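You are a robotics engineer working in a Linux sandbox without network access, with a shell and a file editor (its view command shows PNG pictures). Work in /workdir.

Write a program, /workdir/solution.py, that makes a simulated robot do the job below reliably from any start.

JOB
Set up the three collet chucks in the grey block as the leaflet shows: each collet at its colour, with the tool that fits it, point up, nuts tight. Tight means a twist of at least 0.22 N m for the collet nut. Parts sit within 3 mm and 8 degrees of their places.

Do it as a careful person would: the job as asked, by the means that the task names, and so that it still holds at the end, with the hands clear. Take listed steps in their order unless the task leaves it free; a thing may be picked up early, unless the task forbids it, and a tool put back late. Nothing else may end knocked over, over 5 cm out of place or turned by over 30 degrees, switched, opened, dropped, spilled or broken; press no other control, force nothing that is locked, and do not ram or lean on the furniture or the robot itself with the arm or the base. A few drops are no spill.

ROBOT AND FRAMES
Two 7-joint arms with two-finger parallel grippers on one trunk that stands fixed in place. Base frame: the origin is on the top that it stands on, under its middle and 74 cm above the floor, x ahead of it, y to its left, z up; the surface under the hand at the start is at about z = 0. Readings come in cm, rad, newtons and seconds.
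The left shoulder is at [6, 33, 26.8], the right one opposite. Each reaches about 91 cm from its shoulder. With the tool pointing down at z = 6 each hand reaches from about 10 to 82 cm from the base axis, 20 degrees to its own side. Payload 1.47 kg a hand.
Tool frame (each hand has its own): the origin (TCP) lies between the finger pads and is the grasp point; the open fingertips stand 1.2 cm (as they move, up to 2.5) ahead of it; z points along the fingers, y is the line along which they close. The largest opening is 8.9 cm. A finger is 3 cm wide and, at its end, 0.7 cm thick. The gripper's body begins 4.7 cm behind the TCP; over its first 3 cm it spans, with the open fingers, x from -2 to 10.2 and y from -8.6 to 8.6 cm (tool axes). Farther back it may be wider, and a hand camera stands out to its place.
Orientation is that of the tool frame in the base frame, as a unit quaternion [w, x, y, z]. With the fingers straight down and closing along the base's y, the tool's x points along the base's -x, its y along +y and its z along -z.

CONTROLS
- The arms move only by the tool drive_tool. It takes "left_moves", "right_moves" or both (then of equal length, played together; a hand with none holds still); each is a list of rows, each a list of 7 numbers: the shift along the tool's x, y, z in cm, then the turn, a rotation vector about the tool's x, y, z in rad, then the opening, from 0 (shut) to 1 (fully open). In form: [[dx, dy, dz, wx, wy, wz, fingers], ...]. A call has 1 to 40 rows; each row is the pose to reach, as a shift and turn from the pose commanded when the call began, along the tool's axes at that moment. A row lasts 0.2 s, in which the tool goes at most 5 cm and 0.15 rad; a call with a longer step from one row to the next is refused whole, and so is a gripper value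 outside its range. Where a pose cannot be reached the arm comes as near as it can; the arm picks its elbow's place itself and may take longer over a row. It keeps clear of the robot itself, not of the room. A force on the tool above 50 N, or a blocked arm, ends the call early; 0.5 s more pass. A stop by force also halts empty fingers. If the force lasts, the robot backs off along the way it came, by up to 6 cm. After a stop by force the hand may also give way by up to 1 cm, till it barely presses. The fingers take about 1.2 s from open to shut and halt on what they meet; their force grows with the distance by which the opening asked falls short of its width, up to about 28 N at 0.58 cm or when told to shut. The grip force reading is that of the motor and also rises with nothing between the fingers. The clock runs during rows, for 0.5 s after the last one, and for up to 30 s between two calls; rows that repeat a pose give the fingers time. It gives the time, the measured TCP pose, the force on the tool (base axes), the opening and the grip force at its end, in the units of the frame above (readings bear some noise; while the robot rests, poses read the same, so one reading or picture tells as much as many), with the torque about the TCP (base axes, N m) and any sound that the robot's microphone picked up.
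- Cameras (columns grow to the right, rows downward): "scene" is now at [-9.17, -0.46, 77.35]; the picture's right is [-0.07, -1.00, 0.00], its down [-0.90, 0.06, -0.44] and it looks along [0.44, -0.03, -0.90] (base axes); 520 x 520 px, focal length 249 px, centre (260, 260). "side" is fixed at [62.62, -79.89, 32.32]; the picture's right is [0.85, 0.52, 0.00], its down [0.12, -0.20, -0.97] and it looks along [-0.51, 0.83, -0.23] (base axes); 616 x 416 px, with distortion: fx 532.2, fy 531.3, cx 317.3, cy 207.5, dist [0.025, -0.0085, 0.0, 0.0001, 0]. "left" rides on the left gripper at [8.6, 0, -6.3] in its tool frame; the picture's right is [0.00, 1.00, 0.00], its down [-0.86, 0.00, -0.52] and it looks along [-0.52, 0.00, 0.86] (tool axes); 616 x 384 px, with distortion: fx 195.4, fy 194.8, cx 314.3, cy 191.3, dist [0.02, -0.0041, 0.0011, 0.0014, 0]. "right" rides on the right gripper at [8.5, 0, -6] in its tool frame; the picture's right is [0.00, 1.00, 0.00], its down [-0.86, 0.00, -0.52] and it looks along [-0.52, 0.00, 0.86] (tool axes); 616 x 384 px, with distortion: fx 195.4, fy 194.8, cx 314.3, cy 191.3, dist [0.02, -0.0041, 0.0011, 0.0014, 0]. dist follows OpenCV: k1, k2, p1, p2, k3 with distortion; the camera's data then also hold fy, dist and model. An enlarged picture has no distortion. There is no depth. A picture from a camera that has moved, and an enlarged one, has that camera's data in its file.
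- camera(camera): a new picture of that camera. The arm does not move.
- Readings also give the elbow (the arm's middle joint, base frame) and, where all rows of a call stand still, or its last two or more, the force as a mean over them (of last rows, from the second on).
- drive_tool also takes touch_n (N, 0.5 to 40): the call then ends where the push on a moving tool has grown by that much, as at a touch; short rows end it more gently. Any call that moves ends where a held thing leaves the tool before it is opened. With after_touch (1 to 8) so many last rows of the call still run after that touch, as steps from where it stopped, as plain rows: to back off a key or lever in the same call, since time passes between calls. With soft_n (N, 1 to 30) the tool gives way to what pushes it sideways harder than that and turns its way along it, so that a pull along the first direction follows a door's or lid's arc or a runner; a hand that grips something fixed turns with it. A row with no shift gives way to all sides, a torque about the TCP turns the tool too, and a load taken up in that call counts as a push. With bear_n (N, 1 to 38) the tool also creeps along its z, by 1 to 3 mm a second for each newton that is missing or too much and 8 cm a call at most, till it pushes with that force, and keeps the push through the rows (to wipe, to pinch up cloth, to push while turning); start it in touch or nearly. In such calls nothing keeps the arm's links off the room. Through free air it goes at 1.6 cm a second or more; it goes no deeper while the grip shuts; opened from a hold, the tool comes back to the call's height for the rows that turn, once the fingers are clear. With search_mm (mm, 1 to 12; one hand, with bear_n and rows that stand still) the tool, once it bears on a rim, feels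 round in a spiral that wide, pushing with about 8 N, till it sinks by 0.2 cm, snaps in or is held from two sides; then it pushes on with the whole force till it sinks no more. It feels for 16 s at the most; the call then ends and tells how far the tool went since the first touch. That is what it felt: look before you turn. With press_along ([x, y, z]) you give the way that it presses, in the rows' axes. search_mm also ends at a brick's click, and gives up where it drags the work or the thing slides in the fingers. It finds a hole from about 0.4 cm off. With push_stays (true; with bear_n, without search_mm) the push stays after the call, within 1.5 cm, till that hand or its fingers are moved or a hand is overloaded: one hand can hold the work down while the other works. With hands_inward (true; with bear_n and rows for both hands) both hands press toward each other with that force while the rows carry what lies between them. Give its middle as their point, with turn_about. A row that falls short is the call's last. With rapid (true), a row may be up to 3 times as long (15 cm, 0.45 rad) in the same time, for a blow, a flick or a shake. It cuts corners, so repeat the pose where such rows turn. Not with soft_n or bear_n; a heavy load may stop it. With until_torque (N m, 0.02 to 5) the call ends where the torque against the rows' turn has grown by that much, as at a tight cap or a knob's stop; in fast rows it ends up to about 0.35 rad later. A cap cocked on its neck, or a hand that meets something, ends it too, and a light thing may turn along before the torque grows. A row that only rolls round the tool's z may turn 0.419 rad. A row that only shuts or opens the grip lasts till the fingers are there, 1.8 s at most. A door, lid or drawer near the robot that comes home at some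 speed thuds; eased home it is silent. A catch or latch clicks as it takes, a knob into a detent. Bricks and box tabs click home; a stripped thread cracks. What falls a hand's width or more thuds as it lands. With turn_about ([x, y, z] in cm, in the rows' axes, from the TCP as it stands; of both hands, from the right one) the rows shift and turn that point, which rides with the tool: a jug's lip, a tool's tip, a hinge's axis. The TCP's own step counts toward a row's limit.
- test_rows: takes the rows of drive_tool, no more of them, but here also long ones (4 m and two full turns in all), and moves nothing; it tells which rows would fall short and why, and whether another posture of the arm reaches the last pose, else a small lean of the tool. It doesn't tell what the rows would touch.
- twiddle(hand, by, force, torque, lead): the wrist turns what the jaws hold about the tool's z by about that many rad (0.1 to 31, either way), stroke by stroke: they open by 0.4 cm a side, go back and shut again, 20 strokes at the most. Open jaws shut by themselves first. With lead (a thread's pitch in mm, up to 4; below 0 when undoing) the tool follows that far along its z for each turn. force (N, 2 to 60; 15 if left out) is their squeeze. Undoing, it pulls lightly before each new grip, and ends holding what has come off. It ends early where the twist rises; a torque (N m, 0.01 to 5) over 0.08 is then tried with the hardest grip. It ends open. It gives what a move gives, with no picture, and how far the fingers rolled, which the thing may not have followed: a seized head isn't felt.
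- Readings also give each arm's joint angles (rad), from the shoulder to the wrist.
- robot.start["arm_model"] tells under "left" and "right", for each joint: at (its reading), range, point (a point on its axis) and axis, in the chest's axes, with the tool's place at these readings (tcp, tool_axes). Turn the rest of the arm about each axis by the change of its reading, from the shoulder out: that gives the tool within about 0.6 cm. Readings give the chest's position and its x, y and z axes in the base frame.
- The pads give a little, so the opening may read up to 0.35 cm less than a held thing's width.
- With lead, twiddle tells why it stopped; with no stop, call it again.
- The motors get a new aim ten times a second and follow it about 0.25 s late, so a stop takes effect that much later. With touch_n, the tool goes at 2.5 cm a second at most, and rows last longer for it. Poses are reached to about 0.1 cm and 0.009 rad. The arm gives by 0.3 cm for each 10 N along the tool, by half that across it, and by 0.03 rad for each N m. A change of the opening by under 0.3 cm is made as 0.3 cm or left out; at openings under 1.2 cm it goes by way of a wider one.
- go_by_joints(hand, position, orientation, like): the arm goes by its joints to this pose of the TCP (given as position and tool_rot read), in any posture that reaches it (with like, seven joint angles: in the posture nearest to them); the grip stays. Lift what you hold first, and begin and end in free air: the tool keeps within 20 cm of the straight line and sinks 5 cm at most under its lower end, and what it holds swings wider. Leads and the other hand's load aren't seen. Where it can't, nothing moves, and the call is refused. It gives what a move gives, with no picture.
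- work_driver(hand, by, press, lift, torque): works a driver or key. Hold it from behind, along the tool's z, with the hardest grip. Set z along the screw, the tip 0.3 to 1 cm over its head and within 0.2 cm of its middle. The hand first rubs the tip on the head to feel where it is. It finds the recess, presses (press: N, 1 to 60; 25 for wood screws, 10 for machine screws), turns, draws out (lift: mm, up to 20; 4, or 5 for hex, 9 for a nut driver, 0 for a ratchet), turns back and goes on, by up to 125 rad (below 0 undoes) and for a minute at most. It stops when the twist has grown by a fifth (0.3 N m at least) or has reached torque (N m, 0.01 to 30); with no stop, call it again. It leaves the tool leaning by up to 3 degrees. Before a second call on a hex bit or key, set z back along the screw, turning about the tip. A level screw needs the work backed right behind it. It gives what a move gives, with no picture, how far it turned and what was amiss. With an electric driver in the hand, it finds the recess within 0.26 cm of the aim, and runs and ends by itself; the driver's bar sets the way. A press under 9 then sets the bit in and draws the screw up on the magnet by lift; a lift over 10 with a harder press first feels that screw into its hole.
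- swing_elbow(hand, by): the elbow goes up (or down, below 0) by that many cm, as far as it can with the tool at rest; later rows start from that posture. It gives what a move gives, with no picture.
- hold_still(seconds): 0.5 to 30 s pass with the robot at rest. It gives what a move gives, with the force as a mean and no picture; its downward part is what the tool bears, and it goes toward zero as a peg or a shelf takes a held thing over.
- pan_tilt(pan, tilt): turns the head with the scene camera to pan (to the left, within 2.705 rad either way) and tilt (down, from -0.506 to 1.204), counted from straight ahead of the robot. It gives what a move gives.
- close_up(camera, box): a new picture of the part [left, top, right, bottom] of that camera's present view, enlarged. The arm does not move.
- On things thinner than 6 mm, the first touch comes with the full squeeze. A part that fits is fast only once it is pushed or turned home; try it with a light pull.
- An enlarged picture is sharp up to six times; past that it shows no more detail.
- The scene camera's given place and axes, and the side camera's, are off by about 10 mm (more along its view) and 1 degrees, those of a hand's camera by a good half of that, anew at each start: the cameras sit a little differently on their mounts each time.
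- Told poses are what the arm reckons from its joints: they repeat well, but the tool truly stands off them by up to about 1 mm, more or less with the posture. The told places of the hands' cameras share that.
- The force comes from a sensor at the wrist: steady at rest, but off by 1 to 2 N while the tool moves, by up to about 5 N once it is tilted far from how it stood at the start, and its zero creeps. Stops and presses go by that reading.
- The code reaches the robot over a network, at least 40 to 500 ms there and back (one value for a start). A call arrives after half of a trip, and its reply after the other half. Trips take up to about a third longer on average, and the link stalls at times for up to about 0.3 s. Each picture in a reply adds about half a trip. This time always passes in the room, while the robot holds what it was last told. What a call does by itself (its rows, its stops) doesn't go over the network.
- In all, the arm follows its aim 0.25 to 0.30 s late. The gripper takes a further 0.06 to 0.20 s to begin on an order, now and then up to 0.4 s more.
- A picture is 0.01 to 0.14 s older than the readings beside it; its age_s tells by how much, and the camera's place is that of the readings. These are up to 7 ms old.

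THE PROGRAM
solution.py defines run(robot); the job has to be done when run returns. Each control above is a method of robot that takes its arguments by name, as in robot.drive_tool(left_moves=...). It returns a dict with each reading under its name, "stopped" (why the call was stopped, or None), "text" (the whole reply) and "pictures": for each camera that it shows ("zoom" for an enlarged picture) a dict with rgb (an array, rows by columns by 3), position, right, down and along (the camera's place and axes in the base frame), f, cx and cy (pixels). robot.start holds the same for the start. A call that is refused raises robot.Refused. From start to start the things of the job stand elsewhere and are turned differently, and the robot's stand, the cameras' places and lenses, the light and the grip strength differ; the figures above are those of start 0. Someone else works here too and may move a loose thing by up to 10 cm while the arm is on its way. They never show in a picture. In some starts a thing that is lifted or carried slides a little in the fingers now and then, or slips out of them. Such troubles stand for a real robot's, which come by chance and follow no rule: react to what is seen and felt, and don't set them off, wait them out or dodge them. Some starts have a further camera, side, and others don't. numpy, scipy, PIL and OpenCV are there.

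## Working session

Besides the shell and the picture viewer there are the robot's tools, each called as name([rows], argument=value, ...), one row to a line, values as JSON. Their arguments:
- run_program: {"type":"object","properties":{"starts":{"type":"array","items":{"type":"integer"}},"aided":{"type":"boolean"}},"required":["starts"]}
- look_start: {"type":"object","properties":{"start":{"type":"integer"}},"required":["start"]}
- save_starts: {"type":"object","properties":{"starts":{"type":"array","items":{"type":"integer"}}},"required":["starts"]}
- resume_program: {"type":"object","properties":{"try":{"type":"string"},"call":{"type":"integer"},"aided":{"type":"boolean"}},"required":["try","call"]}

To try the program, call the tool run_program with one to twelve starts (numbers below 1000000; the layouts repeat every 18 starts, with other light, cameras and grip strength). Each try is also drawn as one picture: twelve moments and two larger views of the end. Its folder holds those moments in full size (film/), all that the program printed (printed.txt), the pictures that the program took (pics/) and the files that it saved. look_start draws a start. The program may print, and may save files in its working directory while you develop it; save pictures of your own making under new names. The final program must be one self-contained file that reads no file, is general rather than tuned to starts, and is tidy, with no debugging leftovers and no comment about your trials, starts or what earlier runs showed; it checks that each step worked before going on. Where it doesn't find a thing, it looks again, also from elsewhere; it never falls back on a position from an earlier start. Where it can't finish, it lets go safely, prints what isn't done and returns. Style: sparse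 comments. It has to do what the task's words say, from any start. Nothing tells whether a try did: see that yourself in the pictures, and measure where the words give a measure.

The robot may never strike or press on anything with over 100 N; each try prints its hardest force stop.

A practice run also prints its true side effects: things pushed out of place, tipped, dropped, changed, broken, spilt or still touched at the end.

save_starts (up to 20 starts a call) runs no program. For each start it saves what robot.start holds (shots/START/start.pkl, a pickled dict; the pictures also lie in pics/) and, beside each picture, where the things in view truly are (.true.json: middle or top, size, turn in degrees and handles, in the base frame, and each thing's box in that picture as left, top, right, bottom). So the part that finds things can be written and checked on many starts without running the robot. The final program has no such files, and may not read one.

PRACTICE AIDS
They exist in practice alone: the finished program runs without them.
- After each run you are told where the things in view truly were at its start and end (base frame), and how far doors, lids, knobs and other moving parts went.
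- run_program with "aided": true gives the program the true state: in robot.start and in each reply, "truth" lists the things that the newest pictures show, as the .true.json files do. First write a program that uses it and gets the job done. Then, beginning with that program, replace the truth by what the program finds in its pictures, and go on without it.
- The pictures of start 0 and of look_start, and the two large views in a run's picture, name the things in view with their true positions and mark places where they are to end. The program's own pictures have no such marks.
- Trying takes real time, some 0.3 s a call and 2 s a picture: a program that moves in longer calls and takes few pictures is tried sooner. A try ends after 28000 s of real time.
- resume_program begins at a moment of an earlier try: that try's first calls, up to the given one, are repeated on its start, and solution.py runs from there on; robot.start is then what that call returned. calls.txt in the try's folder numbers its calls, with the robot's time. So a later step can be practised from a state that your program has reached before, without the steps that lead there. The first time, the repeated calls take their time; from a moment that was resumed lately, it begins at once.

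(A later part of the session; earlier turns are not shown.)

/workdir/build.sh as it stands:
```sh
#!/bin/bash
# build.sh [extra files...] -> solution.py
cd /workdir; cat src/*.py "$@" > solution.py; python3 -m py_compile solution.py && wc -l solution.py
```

```bash
cd /workdir && sed -n 1,470p solution.py
```

```text
"""Sets up the three collet chucks in the grey block: chucks, collets, tools, nuts (cm, rad, N)."""
import itertools
from collections import deque, namedtuple

import cv2
import numpy as np
from scipy.ndimage import gaussian_filter1d
from scipy.spatial.transform import Rotation


class Trouble(Exception):
    """A step did not work out."""


# ---------------------------------------------------------------- poses and solids

X, Y, Z = np.eye(3)
rad = np.radians
norm = np.linalg.norm


def unit(v):
    return v / np.maximum(norm(v, axis=-1, keepdims=True), 1e-9)


def wrap(angle, period=2 * np.pi):
    return (angle + period / 2) % period - period / 2


def rot(vector):
    return Rotation.from_rotvec(vector).as_matrix()


def rotvec(matrix):
    return Rotation.from_matrix(matrix).as_rotvec()


def pose(at=(0, 0, 0), turn=np.eye(3)):
    T = np.eye(4)
    T[:3, :3], T[:3, 3] = turn, at
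    return T


def inverse(T):
    return pose(-T[:3, 3] @ T[:3, :3], T[:3, :3].T)


def apply(T, points):
    return np.asarray(points, float) @ T[:3, :3].T + T[:3, 3]


def shifted(T, by):
    return pose(T[:3, 3] + by, T[:3, :3])


def turned(T, vector, about):
    R = rot(vector)
    return pose(about + R @ (T[:3, 3] - about), R @ T[:3, :3])


def swing(a, b):
    """The shortest rotation vector that takes direction a to direction b."""
    normal = np.cross(a, b)
    return (unit(normal) if norm(normal) > 1e-6 else unit(np.cross(a, X + 2 * Y))) * np.arctan2(norm(normal), a @ b)


def angle_between(a, b):
    return np.arccos(np.clip(unit(a) @ unit(b), -1, 1))


def bearing(v):
    return np.arctan2(v[1], v[0])


def heading(angle):
    return np.array([np.cos(angle), np.sin(angle), 0])


def facing(yaw, pitch=0):
    """Fingers down, the camera looking towards yaw; a positive pitch raises the camera's side."""
    return rot(Z * yaw) @ np.diag([-1.0, 1, -1]) @ rot(Y * pitch)


def between(A, B, step, turn):
    """Poses along the straight way from A (left out) to B."""
    shift, spin = B[:3, 3] - A[:3, 3], rotvec(A[:3, :3].T @ B[:3, :3])
    n = max(1, int(np.ceil(max(norm(shift) / step, norm(spin) / turn))))
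    return [pose(A[:3, 3] + shift * k / n, A[:3, :3] @ rot(spin * k / n)) for k in range(1, n + 1)]


SPHERE = np.array([np.sqrt(1 - z * z) * heading(2.4 * k) + z * Z for k, z in enumerate(np.linspace(-0.99, 0.99, 80))])


def around(point, radius):
    return point + radius * SPHERE


class Solid:
    """A box (three half sizes) or a cylinder (radius, half length) to keep clear of."""

    def __init__(self, T, half, slack=0.0):
        self.T, self.back, self.half, self.slack = T, inverse(T), np.array(half, float), slack

    @classmethod
    def rod(cls, a, b, radius, slack=0.0):
        a, b = np.array(a, float), np.array(b, float)
        return cls(pose((a + b) / 2, rot(swing(Z, unit(b - a)))), (radius, norm(b - a) / 2), slack)

    @classmethod
    def ball(cls, centre, radius):
        return cls(pose(centre), (0, 0, 0), radius)

    def corners(self):
        core = np.sign(SPHERE) * self.half if len(self.half) == 3 else np.column_stack(
            [unit(SPHERE[:, :2]) * self.half[0], np.clip(1.6 * SPHERE[:, 2], -1, 1) * self.half[1]])
        return apply(self.T, core + self.slack * SPHERE)

    def distance(self, points):
        p = np.abs(apply(self.back, points))
        if len(self.half) == 2:
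            p = np.stack([np.hypot(p[..., 0], p[..., 1]), p[..., 2]], -1)
        p -= self.half
        return norm(np.maximum(p, 0), axis=-1) + np.minimum(p.max(-1), 0) - self.slack


def clearance(centres, radii, solids, sight=5):
    """The smallest gap between balls (..., n, 3) and the solids, for each leading index; exact up to sight."""
    gap = np.full(centres.shape[:-2], 20.0)
    flat = centres.reshape(-1, 3)
    sizes = np.broadcast_to(radii, centres.shape[:-1]).ravel()
    for solid in solids:
        near = np.flatnonzero(norm(flat - solid.T[:3, 3], axis=1) - sizes < norm(solid.half) + solid.slack + sight)
        if len(near):
            gaps = np.full(len(flat), 20.0)
            gaps[near] = solid.distance(flat[near]) - sizes[near]
            gap = np.minimum(gap, gaps.reshape(centres.shape[:-1]).min(-1))
    return gap


# ---------------------------------------------------------------- the robot's shape

OPENING = 8.88
POLE = [Solid.rod((0, 0, 0), (0, 0, 8), 5.2), Solid(pose((-1.6, 0, 9.3)), (9.7, 2.9, 1.8)),
        Solid.rod((0.2, 0, 10), (-19.5, 0, 75), 2.0), Solid.ball((-14, 0, 78), 9)]


def tip_reach(width):
    """How far the fingertips stand ahead of the TCP at this opening."""
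    return np.sqrt(5.5 ** 2 - (width / 2 - 0.9) ** 2) - 2.99


def gripper_balls(width):
    """Rows of x, y, z, radius in the tool frame that fill the fingers, the body and the camera."""
    tip, pad = tip_reach(width), width / 2
    lever = np.arccos((pad - 0.9) / 5.5) - 0.55
    knuckle = np.array([3.5 + 4.4 * np.cos(lever), -9.1 + 4.4 * np.sin(lever)])
    hinge = np.array([pad + 2.6, tip - 6.1])
    side = [(x, pad + 0.35, tip - z, 0.35) for x in (-1.15, -0.4, 0.4, 1.15) for z in (0.35, 1.0)]
    side += [(x, pad + 0.55, tip - z, 0.55) for x in (-0.95, 0, 0.95) for z in (1.9, 2.8, 3.6)]
    side += [(0, pad + 1.2, tip - 4.6, 1.1), (0, *hinge, 1.2), (0, *knuckle, 1.1), (0, *(knuckle + hinge) / 2, 1.1),
             (0, *(knuckle + (3.5, -9.1)) / 2, 1.2), (0, 3, -6.7, 2.1), (0, 2.2, -9.5, 3.0), (0, 0.8, -13, 4.0)]
    middle = [(0, 0, -6.7, 2.1), (-3.8, 0, -10.5, 1.8), (9.0, 0, -7.0, 2.3), (6.3, 0, -9.5, 1.4), (0, 0, -17, 4.4)]
    return np.array(side + [(x, -y, z, r) for x, y, z, r in side] + middle)


class Chain:
    """Kinematics of one arm; every method takes many postures (rows of joint angles) at once."""

    def __init__(self, model, chest):
        self.zero = np.array(model["at"])
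        self.low, self.high = np.array(model["range"]).T
        self.points, self.axes = apply(chest, model["point"]), np.array(model["axis"]) @ chest[:3, :3].T
        self.axes = unit(self.axes)
        self.tool = chest @ pose(model["tcp"], Rotation.from_matrix(np.transpose(model["tool_axes"])).as_matrix())
        self.cross = np.array([np.cross(np.eye(3), a) for a in self.axes])
        shoulder, upper, elbow, wrist = self.points[[1, 2, 3, 5]]
        bend = wrist + self.axes[4] * ((elbow - wrist) @ self.axes[4])
        neck = self.tool[:3, 3] - 24.7 * self.tool[:3, 2]
        balls = [(1, shoulder, 10.0), (2, upper, 6.0), (2, (shoulder + upper) / 2, 5.5), (3, elbow, 7.0)]
        balls += [(4, bend + (wrist - bend) * k, 5.0) for k in (0.15, 0.35, 0.55, 0.75)]
        balls += [(4, wrist, 5.5), (5, neck, 5.5), (5, (neck + wrist) / 2, 5.5), (5, neck + 4 * self.tool[:3, 2], 4.8)]
        self.link, self.centres, self.radii = (np.array(c) for c in zip(*balls))
        self.base = shoulder * (1, 1, 0)
        self.column = [Solid.rod(self.base, self.base + top * Z, radius)
                       for top, radius in ((1, 6.35), (4, 5.9), (9, 5.3), (31, 4.7))]
        self.column.append(Solid(pose(self.base + (-7.5, 0, 3)), (3.5, 2.5, 3)))

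    def links(self, q):
        R, t = np.broadcast_to(np.eye(3), (len(q), 3, 3)), np.zeros((len(q), 3))
        sin, cos = np.sin(q - self.zero)[..., None, None], np.cos(q - self.zero)[..., None, None]
        turns, shifts = [], []
        for j, (K, point) in enumerate(zip(self.cross, self.points)):
            joint = np.eye(3) + sin[:, j] * K + (1 - cos[:, j]) * (K @ K)
            t = t + R @ point
            R = R @ joint
            t = t - R @ point
            turns.append(R)
            shifts.append(t)
        return np.stack(turns, 1), np.stack(shifts, 1)

    def tools(self, q, links=None):
        R, t = links or self.links(q)
        T = np.tile(np.eye(4), (len(q), 1, 1))
        T[:, :3, :3], T[:, :3, 3] = R[:, 6] @ self.tool[:3, :3], R[:, 6] @ self.tool[:3, 3] + t[:, 6]
        return T

    def balls(self, q):
        R, t = self.links(q)
        return np.einsum("bkij,kj->bki", R[:, self.link], self.centres) + t[:, self.link]

    def solve(self, q, goals, rounds):
        """Least-motion inverse kinematics. Gives the postures and what they miss the goals by."""
        for k in range(rounds + 1):
            R, t = self.links(q)
            T = self.tools(q, (R, t))
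            miss = np.hstack([(goals[..., :3, 3] - T[:, :3, 3]) / 20,
                              rotvec(goals[..., :3, :3] @ T[:, :3, :3].transpose(0, 2, 1))])
            if k == rounds:
                return q, 20 * norm(miss, axis=1)
            axes = np.einsum("bkij,kj->bki", R, self.axes)
            levers = T[:, None, :3, 3] - np.einsum("bkij,kj->bki", R, self.points) - t
            J = np.concatenate([np.cross(axes, levers) / 20, axes], 2)
            step = (J @ np.linalg.solve(J.transpose(0, 2, 1) @ J + 0.002 * np.eye(6), miss[..., None]))[..., 0]
            q = np.clip(q + step / np.maximum(1, np.abs(step).max(1, keepdims=True) / 0.5), self.low, self.high)

    def margin(self, q):
        return np.minimum(q - self.low, self.high - q).min(-1)

    def seeds(self, goal):
        """Starting postures: elbow up and swung to either side, wrist both ways."""
        azimuth = bearing(goal[:3, 3] - 20 * goal[:3, 2] - self.base) * np.sign(self.axes[0, 2])
        same_way = np.sign(self.axes[0, 2] * self.axes[2, 2])
        return np.clip([(azimuth + elbow, -0.2, -elbow * same_way, 2.2, flip, bend, spin)
                        for elbow in (0, -0.8, 0.8) for flip, bend in ((0, 1.2), (2.2, -0.8), (-2.2, -0.8))
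                        for spin in (-2, 0, 2)], self.low, self.high)


# ---------------------------------------------------------------- planning an arm's moves

EMPTY = np.zeros((0, 4))
Stance = namedtuple("Stance", "T q width load")  # load: balls that cover what is held, in the tool frame
Plan = namedtuple("Plan", "cost route way q")  # way: the poses up to the route (None: by joints); q: the posture there


class Route:
    """Tool poses to follow with the fingers that wide, the cost of choosing them, and a tag for the caller."""

    def __init__(self, cost, poses, width=OPENING, tag=None):
        self.cost, self.poses, self.width, self.tag = cost, poses, width, tag

    def dearer(self, by):
        return Route(self.cost + by, self.poses, self.width, self.tag)

    def steps(self, n=4):
        out = [self.poses[0]]
        for A, B in zip(self.poses, self.poses[1:]):
            shift, spin = B[:3, 3] - A[:3, 3], rotvec(A[:3, :3].T @ B[:3, :3])
            out += [pose(A[:3, 3] + shift * k / n, A[:3, :3] @ rot(spin * k / n)) for k in range(1, n + 1)]
        return np.array(out)


def place_balls(T, balls):
    return np.einsum("...ij,kj->...ki", T[..., :3, :3], balls[:, :3]) + T[..., None, :3, 3]


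def lowest_point(T, width, load=EMPTY):
    balls = np.vstack([gripper_balls(width), load])
    return (place_balls(T, balls)[..., 2] - balls[:, 3]).min(-1)


def hand_gap(T, solids, width, load=EMPTY):
    """Room to spare round a hand at poses T; the bulky parts ask for more than the fingertips."""
    balls = gripper_balls(width)
    balls[:, 3] += np.where(balls[:, 3] < 0.6, 0, np.where(balls[:, 3] < 1.5, 0.2, 0.5))
    balls = np.vstack([balls, load])
    centres = place_balls(T, balls)
    return np.minimum(clearance(centres, balls[:, 3], solids), (centres[..., 2] - balls[:, 3]).min(-1))


class Planner:
    """Finds ways from a stance to routes. solids are avoided on the way there, near along the route itself."""

    def __init__(self, hand, stance, solids, near):
        self.chain, self.stance, self.solids, self.near = hand.chain, stance, solids, near
        self.robot_parts = POLE + hand.other.body()

    def gap(self, T):
        return hand_gap(T, self.solids, self.stance.width, self.stance.load)

    def self_gap(self, T, width):
        balls = gripper_balls(width)
        return clearance(place_balls(T, balls), balls[:, 3], self.chain.column + self.robot_parts)

    def arm_gap(self, q, solids):
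        """Room to spare round the arm's links."""
        chain = self.chain
        centres, radii = chain.balls(q), chain.radii
        room = clearance(centres[:, 1:], radii[1:], solids + self.robot_parts)
        room = np.minimum(room, (centres[..., 2] - radii).min(1))
        own = clearance(centres[:, 5:], radii[5:], chain.column)
        balls = gripper_balls(OPENING)[-5:]
        hand = np.concatenate([place_balls(chain.tools(q), balls), centres[:, 7:]], 1)
        gaps = norm(hand[:, :, None] - centres[:, None, :3], axis=-1) - radii[:3]
        fold = (gaps - np.concatenate([balls[:, 3], radii[7:]])[:, None]).min((1, 2))
        return np.minimum(np.minimum(room, own), fold + 2) - 1.5

    def follow(self, q, paths):
        """The postures that the arm takes along paths (n, steps, 4, 4), and which paths it keeps to."""
        postures, kept = [], np.ones(len(q), bool)
        least = min(0.06, self.chain.margin(self.stance.q) - 0.02)
        for k in range(paths.shape[1]):
            after, miss = self.chain.solve(q, paths[:, k], 3)
            kept &= (miss < 0.4) & (np.abs(after - q).max(1) < 0.7) & (self.chain.margin(after) > least)
            q = after
            postures.append(q)
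        return np.stack(postures, 1), kept

    def posture_cost(self, Q):
        """Cost of postures (n, steps, 7) along routes; infinite where the arm has no room."""
        gap = self.arm_gap(Q.reshape(-1, 7), self.near).reshape(Q.shape[:2]).min(1)
        elbow = self.chain.balls(Q[:, -1])[:, 3, 2]
        return (np.where(gap > 0, 0.2 * np.maximum(0, 4 - gap), np.inf) + 0.02 * np.maximum(0, 50 - elbow)
                + 4 * np.maximum(0, 0.5 - self.chain.margin(Q).min(1))
                + 2 * np.maximum(0, 0.5 - np.abs(Q[..., 5]).min(1)) + 4 * (Q[:, -1, 5] < 0))

    def arc(self, B, long_way, rise, steep):
        """Round the arm's base to B, higher by rise; a steep arc goes straight up first and straight down last."""
        A, base = self.stance.T, self.chain.base
        a, b = A[:3, 3] - base, B[:3, 3] - base
        spin = wrap(bearing(B[:3, 1]) - bearing(A[:3, 1]))
        spin -= long_way * 2 * np.pi * np.sign(spin)
        tilt = rotvec(A[:3, :3].T @ rot(-spin * Z) @ B[:3, :3])
        t = np.linspace(0, 1, 33)[1:, None]
        s = ramp(t, 1 / 8, 7 / 8) if steep else t
        azimuth = bearing(a) + s * (bearing(b) - bearing(a))
        radius = np.hypot(*a[:2]) * (1 - s) + np.hypot(*b[:2]) * s
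        radius += np.maximum(0, 27 - radius) * np.sin(np.pi * s) * min(1, norm(a - b) / 25)
        level = a[2] + s * (b[2] - a[2])
        level += np.maximum(0, min(a[2], b[2]) + rise - level) * ramp(np.minimum(t, 1 - t), 0, 1 / (8 if steep else 3))
        path = np.tile(np.eye(4), (len(s), 1, 1))
        path[:, :3, :3] = rot(s * spin * Z) @ A[:3, :3] @ rot(s * tilt)
        path[:, :3, 3] = base + np.hstack([radius * np.cos(azimuth), radius * np.sin(azimuth), level])
        return path

    def roomy(self, path):
        """Tells whether the hand has room all along a path; near a tight end, less will do."""
        path = np.concatenate([[self.stance.T], path])
        away = norm(path - path[[0, -1], None], axis=(2, 3))
        return all((gap > np.minimum(least, (gap[[0, -1], None] - 0.15 + 0.1 * away).min(0))).all()
                   for gap, least in ((self.gap(path), 1.2), (self.self_gap(path, self.stance.width), 2.0)))

    def straight_plans(self, routes):
        """Ways to the routes that keep the arm's posture."""
        start, tried = self.stance, []
        for route, long_way in itertools.product(routes, (0, 1)):
            for rise, steep in (0, 0), (3, 0), (3, 1), (7, 0), (7, 1), (12, 0), (12, 1), (20, 1), (30, 1):
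                path = self.arc(route.poses[0], long_way, rise, steep)
                if self.roomy(path):
                    tried.append((route, path, 0.01 * rise))
                    break
        if not tried:
            return []
        paths = np.array([np.concatenate([path, route.steps()]) for route, path, _ in tried])
        Q, kept = self.follow(np.tile(start.q, (len(tried), 1)), paths)
        plans, least = [], min(0, self.arm_gap(start.q[None], self.solids)[0] - 0.3)
        for k in np.flatnonzero(kept):
            route, path, cost = tried[k]
            transit = Q[k, :len(path)]
            if self.arm_gap(transit, self.solids).min() > least:
                cost += self.posture_cost(Q[k, None, len(path):])[0] + 0.1 * np.abs(np.diff(transit, axis=0)).sum()
                plans.append(Plan(route.cost + cost, route, path, transit[-1]))
        return plans

    def joint_plans(self, routes):
        """Postures from which the routes can be followed."""
        start = self.stance.q
        seeds = [np.vstack([start, self.chain.seeds(route.poses[-1])]) for route in routes]
        which = np.repeat(np.arange(len(routes)), len(seeds[0]))
        paths = np.array([route.steps()[::-1] for route in routes])[which]
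        q, miss = self.chain.solve(np.vstack(seeds), paths[:, 0], 30)
        good = np.flatnonzero((miss < 0.1) & (self.chain.margin(q) > 0.06))
        if not len(good):
            return []
        Q, kept = self.follow(q[good], paths[good])
        cost = self.posture_cost(Q[:, ::-1]) + 0.1 * np.abs(Q[:, -1] - start).sum(1) + np.where(kept, 0.3, np.inf)
        plans = []
        for k, route in enumerate(routes):
            mine, taken = np.flatnonzero(which[good] == k), []
            for j in mine[np.argsort(cost[mine])]:
                if len(taken) < 2 and all(norm(Q[j, -1] - other) > 0.6 for other in taken):
                    taken.append(Q[j, -1])
                    plans.append(Plan(route.cost + cost[j], route, None, Q[j, -1]))
        return plans

    def joint_way(self, goal):
        """Postures that lead to the goal posture through free air."""
        def gap(q):
            T, width = self.chain.tools(q), self.stance.width
            return np.min([self.gap(T) - 1.5, self.self_gap(T, width) - 2.2, self.arm_gap(q, self.solids)], 0)

        def free(a, b):
            way = np.linspace(a, b, 3 + int(np.abs(b - a).max() / 0.07))
            leeway = [min(0, g) - 0.3 + 4 * np.abs(way - end).max(1) for g, end in zip(end_gaps, ends)]
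            return (gap(way) > np.minimum(0.5, np.minimum(*leeway))).all()

        start = self.stance.q
        ends = np.array([start, goal])
        end_gaps = gap(ends)
        if free(start, goal):
            return [goal]
        for rise in (6, 14, 24):
            a, b = self.chain.solve(ends, np.array([shifted(T, Z * rise) for T in self.chain.tools(ends)]), 15)[0]
            if free(a, b) and free(start, a) and free(b, goal):
                return [a, b, goal]
        rng = np.random.default_rng(0)
        for spread in (0.3, 0.6, 1.0, 1.4):
            vias = start + rng.uniform(0.2, 0.8, (80, 1)) * (goal - start) + rng.normal(0, spread, (80, 7))
            vias = vias[self.chain.margin(vias) > 0.15]
            vias = vias[gap(vias) > 2] if len(vias) else vias
            for via in sorted(vias, key=lambda v: norm(v - start) + norm(v - goal))[:15]:
                if free(start, via) and free(via, goal):
                    return [via, goal]
        return None

    def screen(self, routes):
        """The routes on which the hand itself has room, the cheapest first."""
        kept = []
        for width in {route.width for route in routes}:
            alike = [route for route in routes if route.width == width]
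            steps = np.array([route.steps(2) for route in alike])
            room, own = hand_gap(steps, self.near, width).min(1), self.self_gap(steps, width).min(1)
            kept += [route.dearer(1.5 * max(0, 0.8 - r) + 1.5 * max(0, 3.2 - o))
                     for route, r, o in zip(alike, room, own) if r > 0.08 and o > 1.6]
        return sorted(kept, key=lambda route: route.cost)

    def plans(self, routes, sequel=None, batch=16, effort=200):
        """Plans for the routes, the cheapest first. sequel(plan) is the cost of what has to follow a plan."""
        routes, fresh, rated = self.screen(routes)[:10 * batch], [], []
        for spent in range(effort):
            fresh.sort(key=lambda plan: plan.cost)
            rated.sort(key=lambda plan: plan.cost)
            hopes = [routes[0].cost + 1.5 if routes else np.inf, fresh[0].cost if fresh else np.inf,
                     rated[0].cost - 0.3 - 0.1 * spent if rated else np.inf]
            if min(hopes) == np.inf:
                return
            if hopes[2] == min(hopes):
                yield rated.pop(0)
            elif hopes[1] == min(hopes):
                plan = fresh.pop(0)
                rated.append(plan._replace(cost=plan.cost + (sequel(plan) if sequel else 0)))
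            else:
                first, routes = routes[:batch], routes[batch:]
                if len(self.stance.load):
                    fresh += self.straight_plans(first)
                else:
                    fresh += self.straight_plans(first[:6]) + self.joint_plans(first)


def paced(start, path, step=3.5, turn=0.13):
    """Rows of an even pace along a path, starting gently and ending at rest."""
    fine = [T for A, B in zip([start] + list(path), path) for T in between(A, B, step / 4, turn / 4)]
    rows, last = [], start
    for T, following in zip(fine, fine[1:]):
        off = inverse(last) @ following
        ease = min(1.0, 0.4 + 0.3 * len(rows))
        if norm(off[:3, 3]) > ease * step or norm(rotvec(off[:3, :3])) > ease * turn:
            rows.append(T)
            last = T
    return rows + [path[-1]] * 3
```

```bash
cd /workdir && sed -n 1700,2238p solution.py | head -330
```

```text
    p = max(options, key=lambda option: option[0])[1]
    spin = rotvec(seen[:3, :3] @ believed[:3, :3].T) @ axis
    T = turned(turned(believed, 0.5 * spin * axis, believed[:3, 3]), across * p[2], centre)
    return shifted(T, p[0] * aside + p[1] * axis)


# ---------------------------------------------------------------- the job

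class Job:
    def __init__(self, robot):
        readings = dict(robot.start)
        left, right = self.hands = [Hand(robot, name, readings) for name in ("left", "right")]
        left.other, right.other = right, left
        self.world, self.sockets = World(), [Socket(k) for k in range(3)]
        self.hand, self.parked, self.way_up = right, [], Z
        self.stands = POLE + left.chain.column + right.chain.column
        self.eyes, self.slants = deque(maxlen=8), itertools.cycle((0, 20, 0, 35, 20))
        self.taken_from, self.tried_grips = None, []
        self.bare = np.zeros(GRID.shape[:2], np.float32)

    def do(self):
        self.search(lambda: not any(self.world.missing(shape) for shape in self.world.due), None, 10)
        if not self.world.every(BLOCK):
            raise Trouble("the grey block was not found")
        for stage in range(4):
            for socket in self.sockets * 3:
                if socket.filled == stage:
                    self.fill(socket)
                if socket.filled == 4 and not socket.tight:
                    self.tighten(socket)
            for socket in self.sockets:
                if socket.filled == stage:
                    raise Trouble(f"the {socket.part.shape.name} could not be set in at {socket.name}")

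    def undone(self):
        return ([f"{part.shape.name} at {s.name}" for s in self.sockets for part in s.parts[s.filled:]]
                + [f"tightening at {s.name}" for s in self.sockets if not s.tight])

    # -- getting about

    def obstacles(self, *left_out):
        wall = [Solid(pose(self.world.centre + (66, 0, 50)), (20, 150, 60))]
        unseen = [Solid(pose((68, 0, 13)), (22, 90, 14))] if self.world.missing(LEAFLET) else []
        return self.world.solids(self.hand.held, *left_out) + wall + unseen

    def airspace(self, *left_out):
        return self.obstacles(*left_out) + [Solid(pose((35, 0, 0)), (45, 90, AIRSPACE))]

    def hands_for(self, *points):
        """The hands that reach the first point, the best for all the points first."""
        def radii(hand):
            return norm((np.array(points) - hand.chain.base)[:, :2], axis=1)

        def cost(hand):
            return np.abs(radii(hand) - np.clip(radii(hand), 20, 52)).sum() + 4 * (hand is not self.hand)

        return sorted([hand for hand in self.hands if radii(hand)[0] < 76], key=cost)

    def awkwardness(self, spots, hand):
        """The cost of leaving a part at these spots for that hand: too near, too far, or at the bench's edge."""
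        radius = norm((spots - hand.chain.base)[..., :2], axis=-1)
        return (np.maximum(0, 28 - radius) / 5 + np.maximum(0, radius - 50) / 8
                + np.maximum(0, 22 - self.world.inset(spots)) / 4)

    def park(self, hand):
        side = np.sign(hand.chain.base[1])
        routes = [Route(0.05 * (x - 8), [pose((x, side * 68, 32), facing(rad(yaw)))])
                  for x in (8, 20) for yaw in (0, 180, 90, -90)]
        if hand not in self.parked and hand.go(routes, self.airspace()):
            self.parked.append(hand)

    def use(self, hand):
        self.park(hand.other)
        self.hand, self.parked = hand, [h for h in self.parked if h is not hand]

    def rise(self, by=0.0):
        """Takes the hand up the way it came down, into the airspace and clear of what reaches into that."""
        hand, way, self.way_up = self.hand, self.way_up, Z
        heights = max(by, AIRSPACE + 1.4 - lowest_point(hand.aim, hand.width, hand.load)) + np.arange(8)
        ends = np.array([shifted(hand.aim, way * height) for height in heights])
        by = heights[np.argmax(hand_gap(ends, self.world.solids(hand.held), hand.width, hand.load) > 0.5)]
        if by > 0.2:
            hand.drive(paced(hand.aim, [shifted(hand.aim, way * by)], step=1.4))

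    # -- looking

    def look(self, point, distance, radius, slant=0, hands=None):
        for hand in hands or self.hands_for(point):
            self.use(hand)
            routes = [route.dearer(1.5 * sum(norm(route.tag - eye) < 11 for eye in self.eyes))
                      for route in look_routes(hand, point, distance, radius, self.world.solids(), slant)]
            if hand.go(routes, self.airspace()):
                if not hand.camera.calibrated:
                    hand.camera.calibrate(point)
                if hand.opening < 1:
                    hand.set_gap(OPENING)
                view = hand.camera.take(around(point, radius))
                self.eyes.append(view.T[:3, 3])
                return view
        return None

    def employ(self, hand, point):
        """Takes up work near that point with a hand whose camera has been calibrated."""
        self.use(hand)
        for _ in range(3):
            if not hand.camera.calibrated:
                self.look(point * (1, 1, 0), 38, 17, hands=[hand])

    def search(self, done, near, looks):
        """Looks over the bench until done() holds: widely or, with a point given, most closely round that."""
        world, wide = self.world, near is None
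        reach = np.min([norm(GRID - hand.chain.base, axis=-1) for hand in self.hands], 0)
        unseen = 1.0 * (reach < 76) * (clearance(GRID[:, :, None] + Z, 0, self.stands) > 0)
        for k in range(looks):
            if done():
                break
            away = norm((GRID - (world.centre if wide else near))[..., :2], axis=-1) / (48 if wide else 20)
            odds = unseen * (world.inset(GRID) > 0) / (1 + away ** 2) ** 2
            point = GRID.reshape(-1, 3)[cv2.GaussianBlur(odds, (0, 0), 3, borderType=cv2.BORDER_CONSTANT).argmax()]
            view = self.look(point, 42 if wide else 36, 22 if wide else 17, next(self.slants) if k > 2 else 0)
            unseen *= np.where(norm(GRID - point, axis=-1) < 14, 0.5, 1)
            if view:
                world.observe(view)
                clear = np.where(world.backdrop(view) == TABLE, view.likeness[TABLE], ~view.blocked)
                clear = cv2.blur(clear.astype(np.float32), (25, 25))
                uv = view.project(GRID + 2 * Z)
                aside = norm((GRID - view.T[:3, 3])[..., :2], axis=-1)
                plain = view.inside(uv, 20) & (lookup(clear, uv) > 0.8) & (aside < 36)
                unseen *= np.where(plain, np.where(aside < 6, 0.3, 0.06), 1)
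                self.bare[plain] = 1
        return done()

    def seat_pose(self, socket, z):
        base = socket.stack.T if socket.stack else self.world.every(BLOCK)[0].T @ pose((0, socket.y, 0))
        return shifted(base, Z * z)

    def locate(self, socket, view):
        """Fits what the socket's next part goes into, and trusts the picture across its rays only."""
        target, frame = socket.stack or self.world.every(BLOCK)[0], self.seat_pose(socket, 0)
        masks = self.world.masks(view, target)
        T, support = fit_pose(view, target.shape, [target.T], frame, (0.3, 0.3, 0, 0, 0, 0.02, 0), 0.45, masks)
        if support > 0.45:
            mouth = frame[:3, 3] + Z * apply(target.T, target.shape.corners)[:, 2].max()
            shift, ray = apply(T @ inverse(target.T), mouth) - mouth, unit(mouth - view.T[:3, 3])
            target.T, target.error = shifted(T, -(ray @ shift) * ray * (1, 1, 0)), 0.1

    # -- taking up and setting down

    def candidates(self, socket):
        """The parts that could go into the socket next, the one to take first at the front."""
        seat = self.seat_pose(socket, 0)[:3, 3]
        things = [t for t in self.world.every(socket.part.shape) if t.holder is socket or t.holder not in self.sockets]
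        return sorted(things, key=lambda t: (t.holder is not socket, t.upright, norm(t.middle - seat)))

    def approach(self, socket):
        """Brings a hand over a part that the socket needs next. Gives the part and the route down to it."""
        world, shape, seat = self.world, socket.part.shape, self.seat_pose(socket, 0)[:3, 3]
        self.search(lambda: not world.missing(LEAFLET), None, 2)
        if not self.search(lambda: self.candidates(socket), world.last_seen.get(shape, seat), 18):
            world.doubted, socket.unclear, socket.vain_searches = [], True, socket.vain_searches + 1
            world.expect_in_rack(shape, True)
            raise Trouble(f"the {shape.name} was not found")
        things = self.candidates(socket)
        hopeful = [t for t in things if sum(norm((G[:3, 3] - t.middle)[:2]) < 5 for G in self.tried_grips) < 4]
        for cramped, direct, thing in itertools.product((False, True), (True, False), hopeful):
            near, routes = self.obstacles(thing), []
            for route in grip_routes(thing, cramped):
                G = route.poses[1]
                if hand_gap(G, near, route.width) > 0 and (shut_gap := hand_gap(G, near, route.tag.width)) > -0.42:
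                    tries = sum(norm(G - tried) < 1 for tried in self.tried_grips)
                    routes.append(route.dearer(2 * tries + 4 * max(0, -shut_gap)))

            def onward(plan):
                grip = inverse(plan.route.poses[1]) @ thing.T
                stance = Stance(plan.route.poses[0], plan.q, plan.route.tag.width, shape.balls(grip))
                ends = (self.seat_routes(socket, grip, stance.width) if direct else
                        self.rest_routes(socket, thing, grip, stance.width))
                plans = Planner(self.hand, stance, self.airspace(thing), near).plans(ends, batch=6, effort=7)
                return next((plan.cost for plan in plans), np.inf)

            for hand in self.hands_for(thing.middle, seat) if routes else []:
                self.employ(hand, thing.middle)
                route = hand.go(routes, self.airspace(), near, onward)
                if route:
                    hand.set_gap(route.width)
                    return thing, route
        self.tried_grips = []
        for thing in things:
            if thing.error > 0.2:
                self.look_closely(thing)
            elif thing in world.things and thing.holder is not socket and not any(map(self.drag, world.cluster(thing))):
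                world.forget(thing)
        raise Trouble(f"the {shape.name} could not be gripped where it was")

    def look_closely(self, thing):
        view = self.look(thing.middle, 21, 11)
        if view:
            self.world.observe(view)
        thing.error = 0.2

    def drag(self, thing):
        """Draws a low part out of a cramped place with the fingertips. Tells whether it did."""
        near = self.obstacles(thing)
        low = np.ptp(apply(thing.T, thing.shape.corners)[:, 2]) < 6
        for hand in self.hands_for(thing.middle) if low else []:
            self.employ(hand, thing.middle)
            routes = drag_routes(thing, near + self.stands, lambda spot: self.awkwardness(spot, hand))
            route = hand.go(routes, self.airspace(), near)
            if route:
                _, start, end = route.poses
                pull, self.way_up = (end - start)[:3, 3], route.tag
                hand.set_gap(0)
                hand.feel(shifted(start, 1.5 * Z), shifted(start, -0.5 * Z), step=0.35, touch=3)
                touched = abs(hand.aim[2, 3] - start[2, 3]) < 0.4
                if touched:
                    rows = [hand.aim] * 8 + between(hand.aim, shifted(hand.aim, pull), 0.38, 1)
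                    hand.drive(rows, bear_n=5, press_along=hand.downward)
                    thing.T, thing.error = shifted(thing.T, pull), 2
                self.rise()
                self.look_closely(thing)
                return touched
        return False

    def pick(self, socket):
        """Takes up the socket's next part."""
        thing, route = self.approach(socket)
        hand, world, shape, hold = self.hand, self.world, thing.shape, route.tag
        G, planned, socket.unclear = route.poses[1], thing.T, thing.holder is socket
        if thing.holder is not socket:
            world.observe(hand.camera.take(around(thing.middle, 10)))
            thing = min(self.candidates(socket), key=lambda t: norm(t.middle - thing.middle), default=None)
            G = self.regripped(G, planned, thing)
        self.tried_grips.append(G)
        way = (route.poses[0] - route.poses[1])[:3, 3]
        self.way_up = way = way / way[2]
        above = way * max(0, apply(thing.T, shape.corners)[:, 2].max() + 2 - lowest_point(G, route.width))
        if not hand.feel(shifted(G, way * (hand.aim[2, 3] - G[2, 3])), shifted(G, above)):
            raise Trouble(f"something is in the way to the {shape.name}")
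        if thing.holder is not socket:
            planned = thing.T
            view = hand.camera.take(around(thing.middle, shape.span + 1))
            fitted = thing.holder or thing
            if world.refine(fitted, view, 0.35) < 0.5 and world.refine(fitted, view, 0.7) < 0.45:
                world.forget(fitted)
                raise Trouble(f"the {shape.name} is not where it was")
            if shape is CHUCK and not thing.upright:
                thing.T = spun_to_slots(view, thing.T)
            G = self.regripped(G, planned, thing)
        flat = shape in TOOLS and not thing.upright
        hand.feel(shifted(G, above), shifted(G, -0.35 * flat * Z), step=0.35, touch=3)
        if hand.aim[2, 3] > G[2, 3] + 0.3:
            raise Trouble(f"the fingers met something at the {shape.name}")

        hand.set_gap(0)
        world.expect_in_rack(shape, False)
        if not -0.45 < hand.width - hold.width < 0.3:
            hand.set_gap(route.width + 1)
            world.forget(thing)
            raise Trouble(f"the fingers did not close on the {shape.name}")
        grip = inverse(hand.T) @ thing.T
        centre = apply(grip, Z * np.mean(hold.span))
        squared = turned(grip, swing(grip[:3, 2], unit(grip[:3, 2] * (1, 0, 1))), centre)
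        hand.hold(thing, shifted(squared, -Y * centre[1]))
        self.taken_from = hand.aim
        self.rise()

    def regripped(self, G, planned, thing):
        """The grip G, planned for the thing at another pose, moved along with it."""
        if thing:
            middle = apply(planned, thing.shape.middle)
            turn = swing(planned[:3, 2], thing.axis)
            G = shifted(turned(G, Z * turn[2], middle), thing.middle - middle)
            room = hand_gap(G, self.obstacles(thing), self.hand.width)
            if norm(thing.middle - middle) < 1.5 and norm(turn) < 0.25 and room > -0.1:
                return G
        raise Trouble("a part has been moved")

    def measure_grip(self, view):
        """Finds how the held part sits between the fingers."""
        hand, shape, believed = self.hand, self.hand.held.shape, self.hand.held.T
        halves = [(m, np.maximum(corners, (0, -99, -99)), n) for m, corners, n in fingers_shape(hand.width).pieces]
        near_half = Shape("fingers", DARK, halves, [None])
        hidden = cv2.dilate(near_half.paint(view.linkage().astype(np.uint8), view, hand.T, 1), np.ones((7, 7))) > 0
        masks = self.world.backdrop(view, hand.held), hidden
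        ends = apply(inverse(hand.T) @ believed, np.linspace(0, shape.length, 30)[:, None] * Z)
        pivot = hand.T @ pose(ends[norm(ends - Z * (tip_reach(hand.width) - 1.2), axis=1).argmin()])
        tilts = 0, *np.outer((0.1, 0.2, 0.33, 0.5, 0.7), (1, -1)).ravel()
        slips = itertools.product((0, 0.45, 0.9, 1.35, -0.45), tilts)
        starts = [turned(shifted(believed, -Z * slide), pivot[:3, 1] * tilt, pivot[:3, 3])
                  for slide, tilt in sorted(slips, key=lambda slip: abs(slip[0] - 0.2) + 5 * abs(slip[1]))]
        spread = 0.2, 0.05, 0.3, 0.01, 0.05, 0.01, 0.05 * (shape is CHUCK)
        T, support = fit_pose(view, shape, starts[:1], pivot, spread, 0.3, masks, even=True)
        if support < 0.8:
            slipped = fit_pose(view, shape, starts[1:], pivot, spread, 0.3, masks, enough=0.8, even=True)
            T, support = slipped if slipped[1] > support + 0.08 else (T, support)
        tilt = angle_between(T[:3, 2], believed[:3, 2])
        if support > 0.55 + 0.3 * tilt:
            if tilt < 0.3:
                T = likeliest_grip(believed, T, shape.length, view.T[:3, 3], pivot)
            hand.hold(hand.held, inverse(hand.T) @ (hollow_end_down(view, T, hidden) if shape is NUT else T))

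    def let_go(self):
        thing = self.hand.disown()
        self.hand.set_gap(self.hand.width + PLAY)
        return thing

    def rest_routes(self, socket, thing, grip, width):
        """Routes that stand or lay a held thing on a free spot from which it can be taken to the socket."""
        shape, spots, seat = thing.shape, GRID.reshape(-1, 3), self.seat_pose(socket, 0)[:3, 3]
        solids = self.obstacles(thing) + self.stands
        cost = (np.maximum(0, 7 + shape.span - clearance(spots[:, None] + Z, 0, solids, 13)) / 2
                + norm(spots - seat, axis=1) / 30 + 9 * (1 - cv2.blur(self.bare, (3, 3)).ravel())
                + sum(self.awkwardness(spots, hand) for hand in (self.hand, self.hands_for(seat)[0])))
        tilts = ([(0, 80), (0, -80), (0, 0)] if shape is CHUCK else
                 [(0, 90), (0, -90), (3, 60), (3, -60)] if shape in TOOLS else [(0, 0), (3, 90), (3, -90)])
        routes = []
        for k, (extra, tilt), yaw in itertools.product(np.argsort(cost)[:5], tilts, range(0, 360, 45)):
            T = shape.settled(pose(turn=facing(rad(yaw), pitch_of(grip[:3, 2]) + rad(tilt))) @ grip)
            T = shifted(T, spots[k] - apply(T, shape.middle) * (1, 1, 0))
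            G = T @ inverse(grip)
            if lean(G) < rad(63):
                wrists = spots[k] + np.outer((8, 16), unit(T[:3, 2] + Z)) + 3 * Z
                extra += max(0, 5 - clearance(wrists, 5, solids))
                G = shifted(G, Z * max(0, 0.3 - lowest_point(G, width)))
                routes.append(descent(cost[k] - cost.min() + extra + lean(G), G, width, shape.balls(grip)))
        return routes

    def free_hand(self, socket):
        """Gets the hand empty and into the airspace. What it holds is set down, or else put back."""
        hand = self.hand
```

```bash
cd /workdir && sed -n 2030,2238p solution.py
```

```text
        self.rise()
        if hand.held:
            self.measure_grip(hand.camera.take(apply(hand.held.T, hand.held.shape.corners)))
            routes = self.rest_routes(socket, hand.held, hand.grip, hand.width)
            routes.append(descent(9, self.taken_from, hand.width, hand.load))
            route = hand.go(routes, self.airspace(), self.obstacles())
            below = shifted(route.poses[1], -Z) if route else shifted(hand.aim, -Z * hand.aim[2, 3])
            hand.feel(below, step=0.35, touch=3)
            thing = self.let_go()
            thing.T, thing.error = thing.shape.settled(thing.T, self.world.berth(thing.shape, thing.T)[0]), 0.7
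            self.rise()

    # -- putting in

    def seat_routes(self, socket, grip, width):
        """Routes that take a part so gripped to its seat, tagged with its spin; a chuck's slots go over the keys."""
        shape, seat, entry, drop = socket.part
        over_seat = self.seat_pose(socket, seat + drop)
        return [descent(2.5 * (shape is CHUCK and spin % 180 > 0), over_seat @ pose(turn=turn) @ inverse(grip),
                        width, shape.balls(grip), entry + 3.5 - seat - drop, turn)
                for spin in range(0, 360, 15) for turn in [rot(Z * rad(spin))]]

    def insert(self, socket):
        """Lowers the held part into its place and lets go of it. Tells whether it was felt to be home."""
        hand, part = self.hand, socket.part
        for _ in range(4):
            route = hand.go(self.seat_routes(socket, hand.grip, hand.width), self.airspace(), self.obstacles())
            if not route:
                raise Trouble(f"the {part.shape.name} has to be taken anew for the {socket.name} place")
            mouth = self.seat_pose(socket, part.entry)[:3, 3]
            view = hand.camera.take(np.vstack([apply(hand.held.T, part.shape.corners + 0.5 * Z), around(mouth, 1.5),
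                                               around(mouth * (1, 1, 0) + 7 * Z, 3.5)]))
            self.measure_grip(view)
            self.locate(socket, view)
            G = self.seat_pose(socket, part.seat) @ pose(turn=route.tag) @ inverse(hand.grip)
            off = inverse(route.poses[1]) @ shifted(G, Z * part.drop)
            if norm(off[:3, 3]) < 1.2 and norm(rotvec(off[:3, :3])) < 0.1:
                keyed = part.shape is CHUCK and abs(route.tag[0, 1]) < 0.1 and hand.width < 4
                short = self.lower(socket, G, keyed)
                if short < part.drop + 0.3:
                    self.let_go().holder, socket.unclear = socket, False
                    self.rise(min(8, part.shape.length + 1.5) if part.shape is not NUT else 8)
                    return abs(short) < 0.25
                self.rise(part.entry + 3 - hand.held.T[2, 3])
        socket.unclear = True
        raise Trouble(f"the {part.shape.name} does not go in at {socket.name}")

    def lower(self, socket, G, keyed):
        """Feels the held part down to its seat at G. Gives how far above that it stays; infinite if it slid aside."""
        hand, part = self.hand, socket.part

        def short():
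            return hand.held.T[2, 3] - part.seat

        def over(T, rise=0.0):
            return shifted(T, Z * (hand.aim[2, 3] - T[2, 3] + rise))

        hand.feel(over(G), shifted(G, -Z * 0.6), step=0.3)
        if short() > part.drop + 0.3 and short() < part.entry - part.seat + 0.6:
            hand.drive([hand.aim] * 3, bear_n=6, search_mm=4, press_along=hand.downward)
            if norm((hand.aim - G)[:2, 3]) > 0.65:
                return np.inf
        for angle in (3, -3, 6, -6) if keyed else ():
            if 0.68 < short() < 1.1:
                again = turned(G, Z * rad(angle), self.seat_pose(socket, 0)[:3, 3])
                hand.drive(paced(hand.aim, [over(hand.aim, 0.8), over(again, 0.8)], 0.6, 0.05))
                hand.feel(shifted(again, -Z * 0.6), step=0.25)
        return short()

    def sight(self, socket, part, view, felt_home):
        """Where a picture shows the part standing in the socket, and how well it bears that out."""
        shape, seat = part.shape, self.seat_pose(socket, part.seat)
        shown = 3.5 if felt_home and shape in TOOLS else 1.2
        top = shape.cut({CHUCK: 4.75, NUT: 0}.get(shape, shape.length - shown))
        rises = [0] if felt_home else (0, ON_KEYS) if shape is CHUCK else np.arange(0, part.entry - part.seat, 0.5)
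        thing = next((t for t in self.world.every(shape) if t.holder is socket), None) or Thing(shape, seat)
        spread = 0.04, 0.04, 0.03 if felt_home else 0.3, 0, 0, 0, 0.1 * (shape is CHUCK)
        masks = self.world.masks(view, thing)
        T, support = fit_pose(view, top, [shifted(seat, Z * z) for z in rises], seat, spread, 0.25, masks, 0.8)
        if shape in TOOLS and not felt_home:
            support = min(support, 0.05 + fit_pose(view, shape.cut(5.3), [T], seat, spread, 0.25, masks)[1])
        rise = T[2, 3] - part.seat
        if rise > 0.25 and shape is CHUCK:
            T = spun_to_slots(view, shifted(T, Z * (ON_KEYS - rise)))
        if rise > 0.25 and shape is NUT:
            T = hollow_end_down(view, T, masks[1])
        return T, support

    def examine(self, socket, part, felt_home=False):
        """Looks at a part in the socket, from elsewhere too unless it is plainly home. Gives its pose, or None."""
        top = self.seat_pose(socket, part.seat + part.shape.length)[:3, 3]
        best, points = (None, 0.5), np.vstack([around(top - z * Z, 3.2) for z in (0, 3)])
        for k in range(4):
            view = self.look(top - Z, 21, 6, 50) if k else self.hand.camera.take(points)
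            if view:
                T, support = self.sight(socket, part, view, felt_home and k < 2)
                if support > 0.6 and T[2, 3] < part.seat + 0.25:
                    return T
                best = max(best, (T, support), key=lambda seen: seen[1])
                if k and best[1] > 0.6 and (part.shape is CHUCK or k > 1):
                    break
        return best[0]

    def confirm(self, socket, felt_home):
        """Checks that the socket's next part is home, and counts it as done. A stray tool has to be felt first."""
        part, world = socket.part, self.world
        unproven = socket.unclear and part.shape in TOOLS
        T, socket.unclear = self.examine(socket, part, felt_home), False
        world.things = [t for t in world.things if not (t.shape is part.shape and t.holder is socket)]
        if T is None:
            world.last_seen[part.shape] = self.seat_pose(socket, 0)[:3, 3]
            raise Trouble(f"the {part.shape.name} is not in its place")
        if unproven or T[2, 3] > part.seat + 0.25:
            world.things.append(Thing(part.shape, T, holder=socket))
            raise Trouble(f"the {part.shape.name} has to be set in again")
        world.due[part.shape] -= 1
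        socket.filled, socket.vain_searches, self.tried_grips = socket.filled + 1, 0, []
        if socket.stack:
            socket.stack.shape = socket.shape()
        else:
            socket.stack = Thing(socket.shape(), self.seat_pose(socket, 0), holder=socket)
            world.things.append(socket.stack)

    def fill(self, socket):
        """Tries to get the socket's next part seated."""
        self.world.doubted = []
        for _ in range(7):
            if socket.vain_searches > 3:
                break
            try:
                self.free_hand(socket)
                if socket.unclear and self.world.missing(socket.part.shape):
                    return self.confirm(socket, False)
                self.pick(socket)
                return self.confirm(socket, self.insert(socket))
            except (Trouble, self.hand.robot.Refused) as trouble:
                print(f"{socket.name}: {trouble}")
                if isinstance(trouble, Lost):
                    socket.unclear = norm((trouble.thing.middle - self.seat_pose(socket, 0)[:3, 3])[:2]) < 3
                    self.give_up_on(trouble.thing)

    def give_up_on(self, thing):
        """Takes note of a part that has slipped out, and gets the hand clear of it."""
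        world = self.world
        world.forget(thing)
        world.fallen.add(thing.shape)
        world.expect_in_rack(thing.shape, any(norm((rack.middle - thing.middle)[:2]) < 6 for rack in world.every(RACK)))
        self.hand.set_gap(OPENING / 2)
        self.rise(5)
        self.hand.rest(2)

    def twist(self, socket, by):
        """Grips the socket's nut and turns it on or, below 0, back. Tells whether it has come tight."""
        nut, hold = socket.parts[3], holds(NUT, False)[0]
        seat = self.seat_pose(socket, nut.seat)[:3, 3]
        routes = [descent(0, grip_pose(facing(rad(yaw)), seat, Z, hold), hold.width, rise=7.5)
                  for yaw in range(0, 360, 15)]
        for hand in self.hands_for(seat):
            self.employ(hand, seat)
            route = hand.go(routes, self.airspace(), self.obstacles(socket.stack))
            if route:
                break
        else:
            raise Trouble(f"the nut at {socket.name} is out of reach")
        hand.set_gap(route.width)
        self.locate(socket, hand.camera.take(np.vstack([around(seat + z * Z, 3) for z in (-3.5, 3)])))
        off, why = self.seat_pose(socket, nut.seat)[:3, 3] - seat, None
        if hand.feel(*[shifted(T, off) for T in route.poses]):
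            for _ in range(3 if by > 0 else 1):
                why = why or hand.call("twiddle", hand=hand.name, by=by, force=25, torque=TWIST,
                                       lead=THREAD_PITCH * np.sign(by))["stopped"]
                hand.aim = hand.T
            hand.set_gap(route.width)
        self.rise(7.5)
        return "torque asked for" in (why or "")

    def tighten(self, socket):
        """Tries to run the nut down and twist it tight. One that binds too high is backed off."""
        for _ in range(2):
            try:
                self.rise()
                if self.twist(socket, 25):
                    T = self.examine(socket, socket.parts[3]._replace(seat=NUT_TIGHT))
                    socket.tight = T is not None and T[2, 3] < NUT_TIGHT + 0.3
                    if socket.tight:
                        socket.stack.shape = socket.shape()
                        return
                    self.twist(socket, -10)
            except Trouble as trouble:
                print(f"{socket.name}: {trouble}")

    def withdraw(self):
        """Sets down what is still held, and takes both hands clear."""
        socket = next((socket for socket in self.sockets if not socket.tight), self.sockets[0])
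        for step, argument in [(self.free_hand, socket)] * 2 + [(self.park, self.hand), (self.park, self.hand.other)]:
            try:
                step(argument)
            except (Trouble, self.hand.robot.Refused) as trouble:
                print(f"While withdrawing: {trouble}.")


def run(robot):
    job = Job(robot)
    try:
        job.do()
    except Exception as trouble:  # whatever went wrong, the hands still let go and withdraw
        print(f"Stopped: {trouble}.")
    job.withdraw()
    print("Not done: " + ", ".join(job.undone()) + "." if job.undone() else "All three chucks are set up.")
```

```bash
cd /workdir && ./build.sh && md5sum solution.py && grep -n "open(\|pickle\|truth\|imwrite\|savez\|import os" solution.py
```

```text
2238 solution.py
643e7ee61d589f7184387cc70e3caefc  solution.py
```

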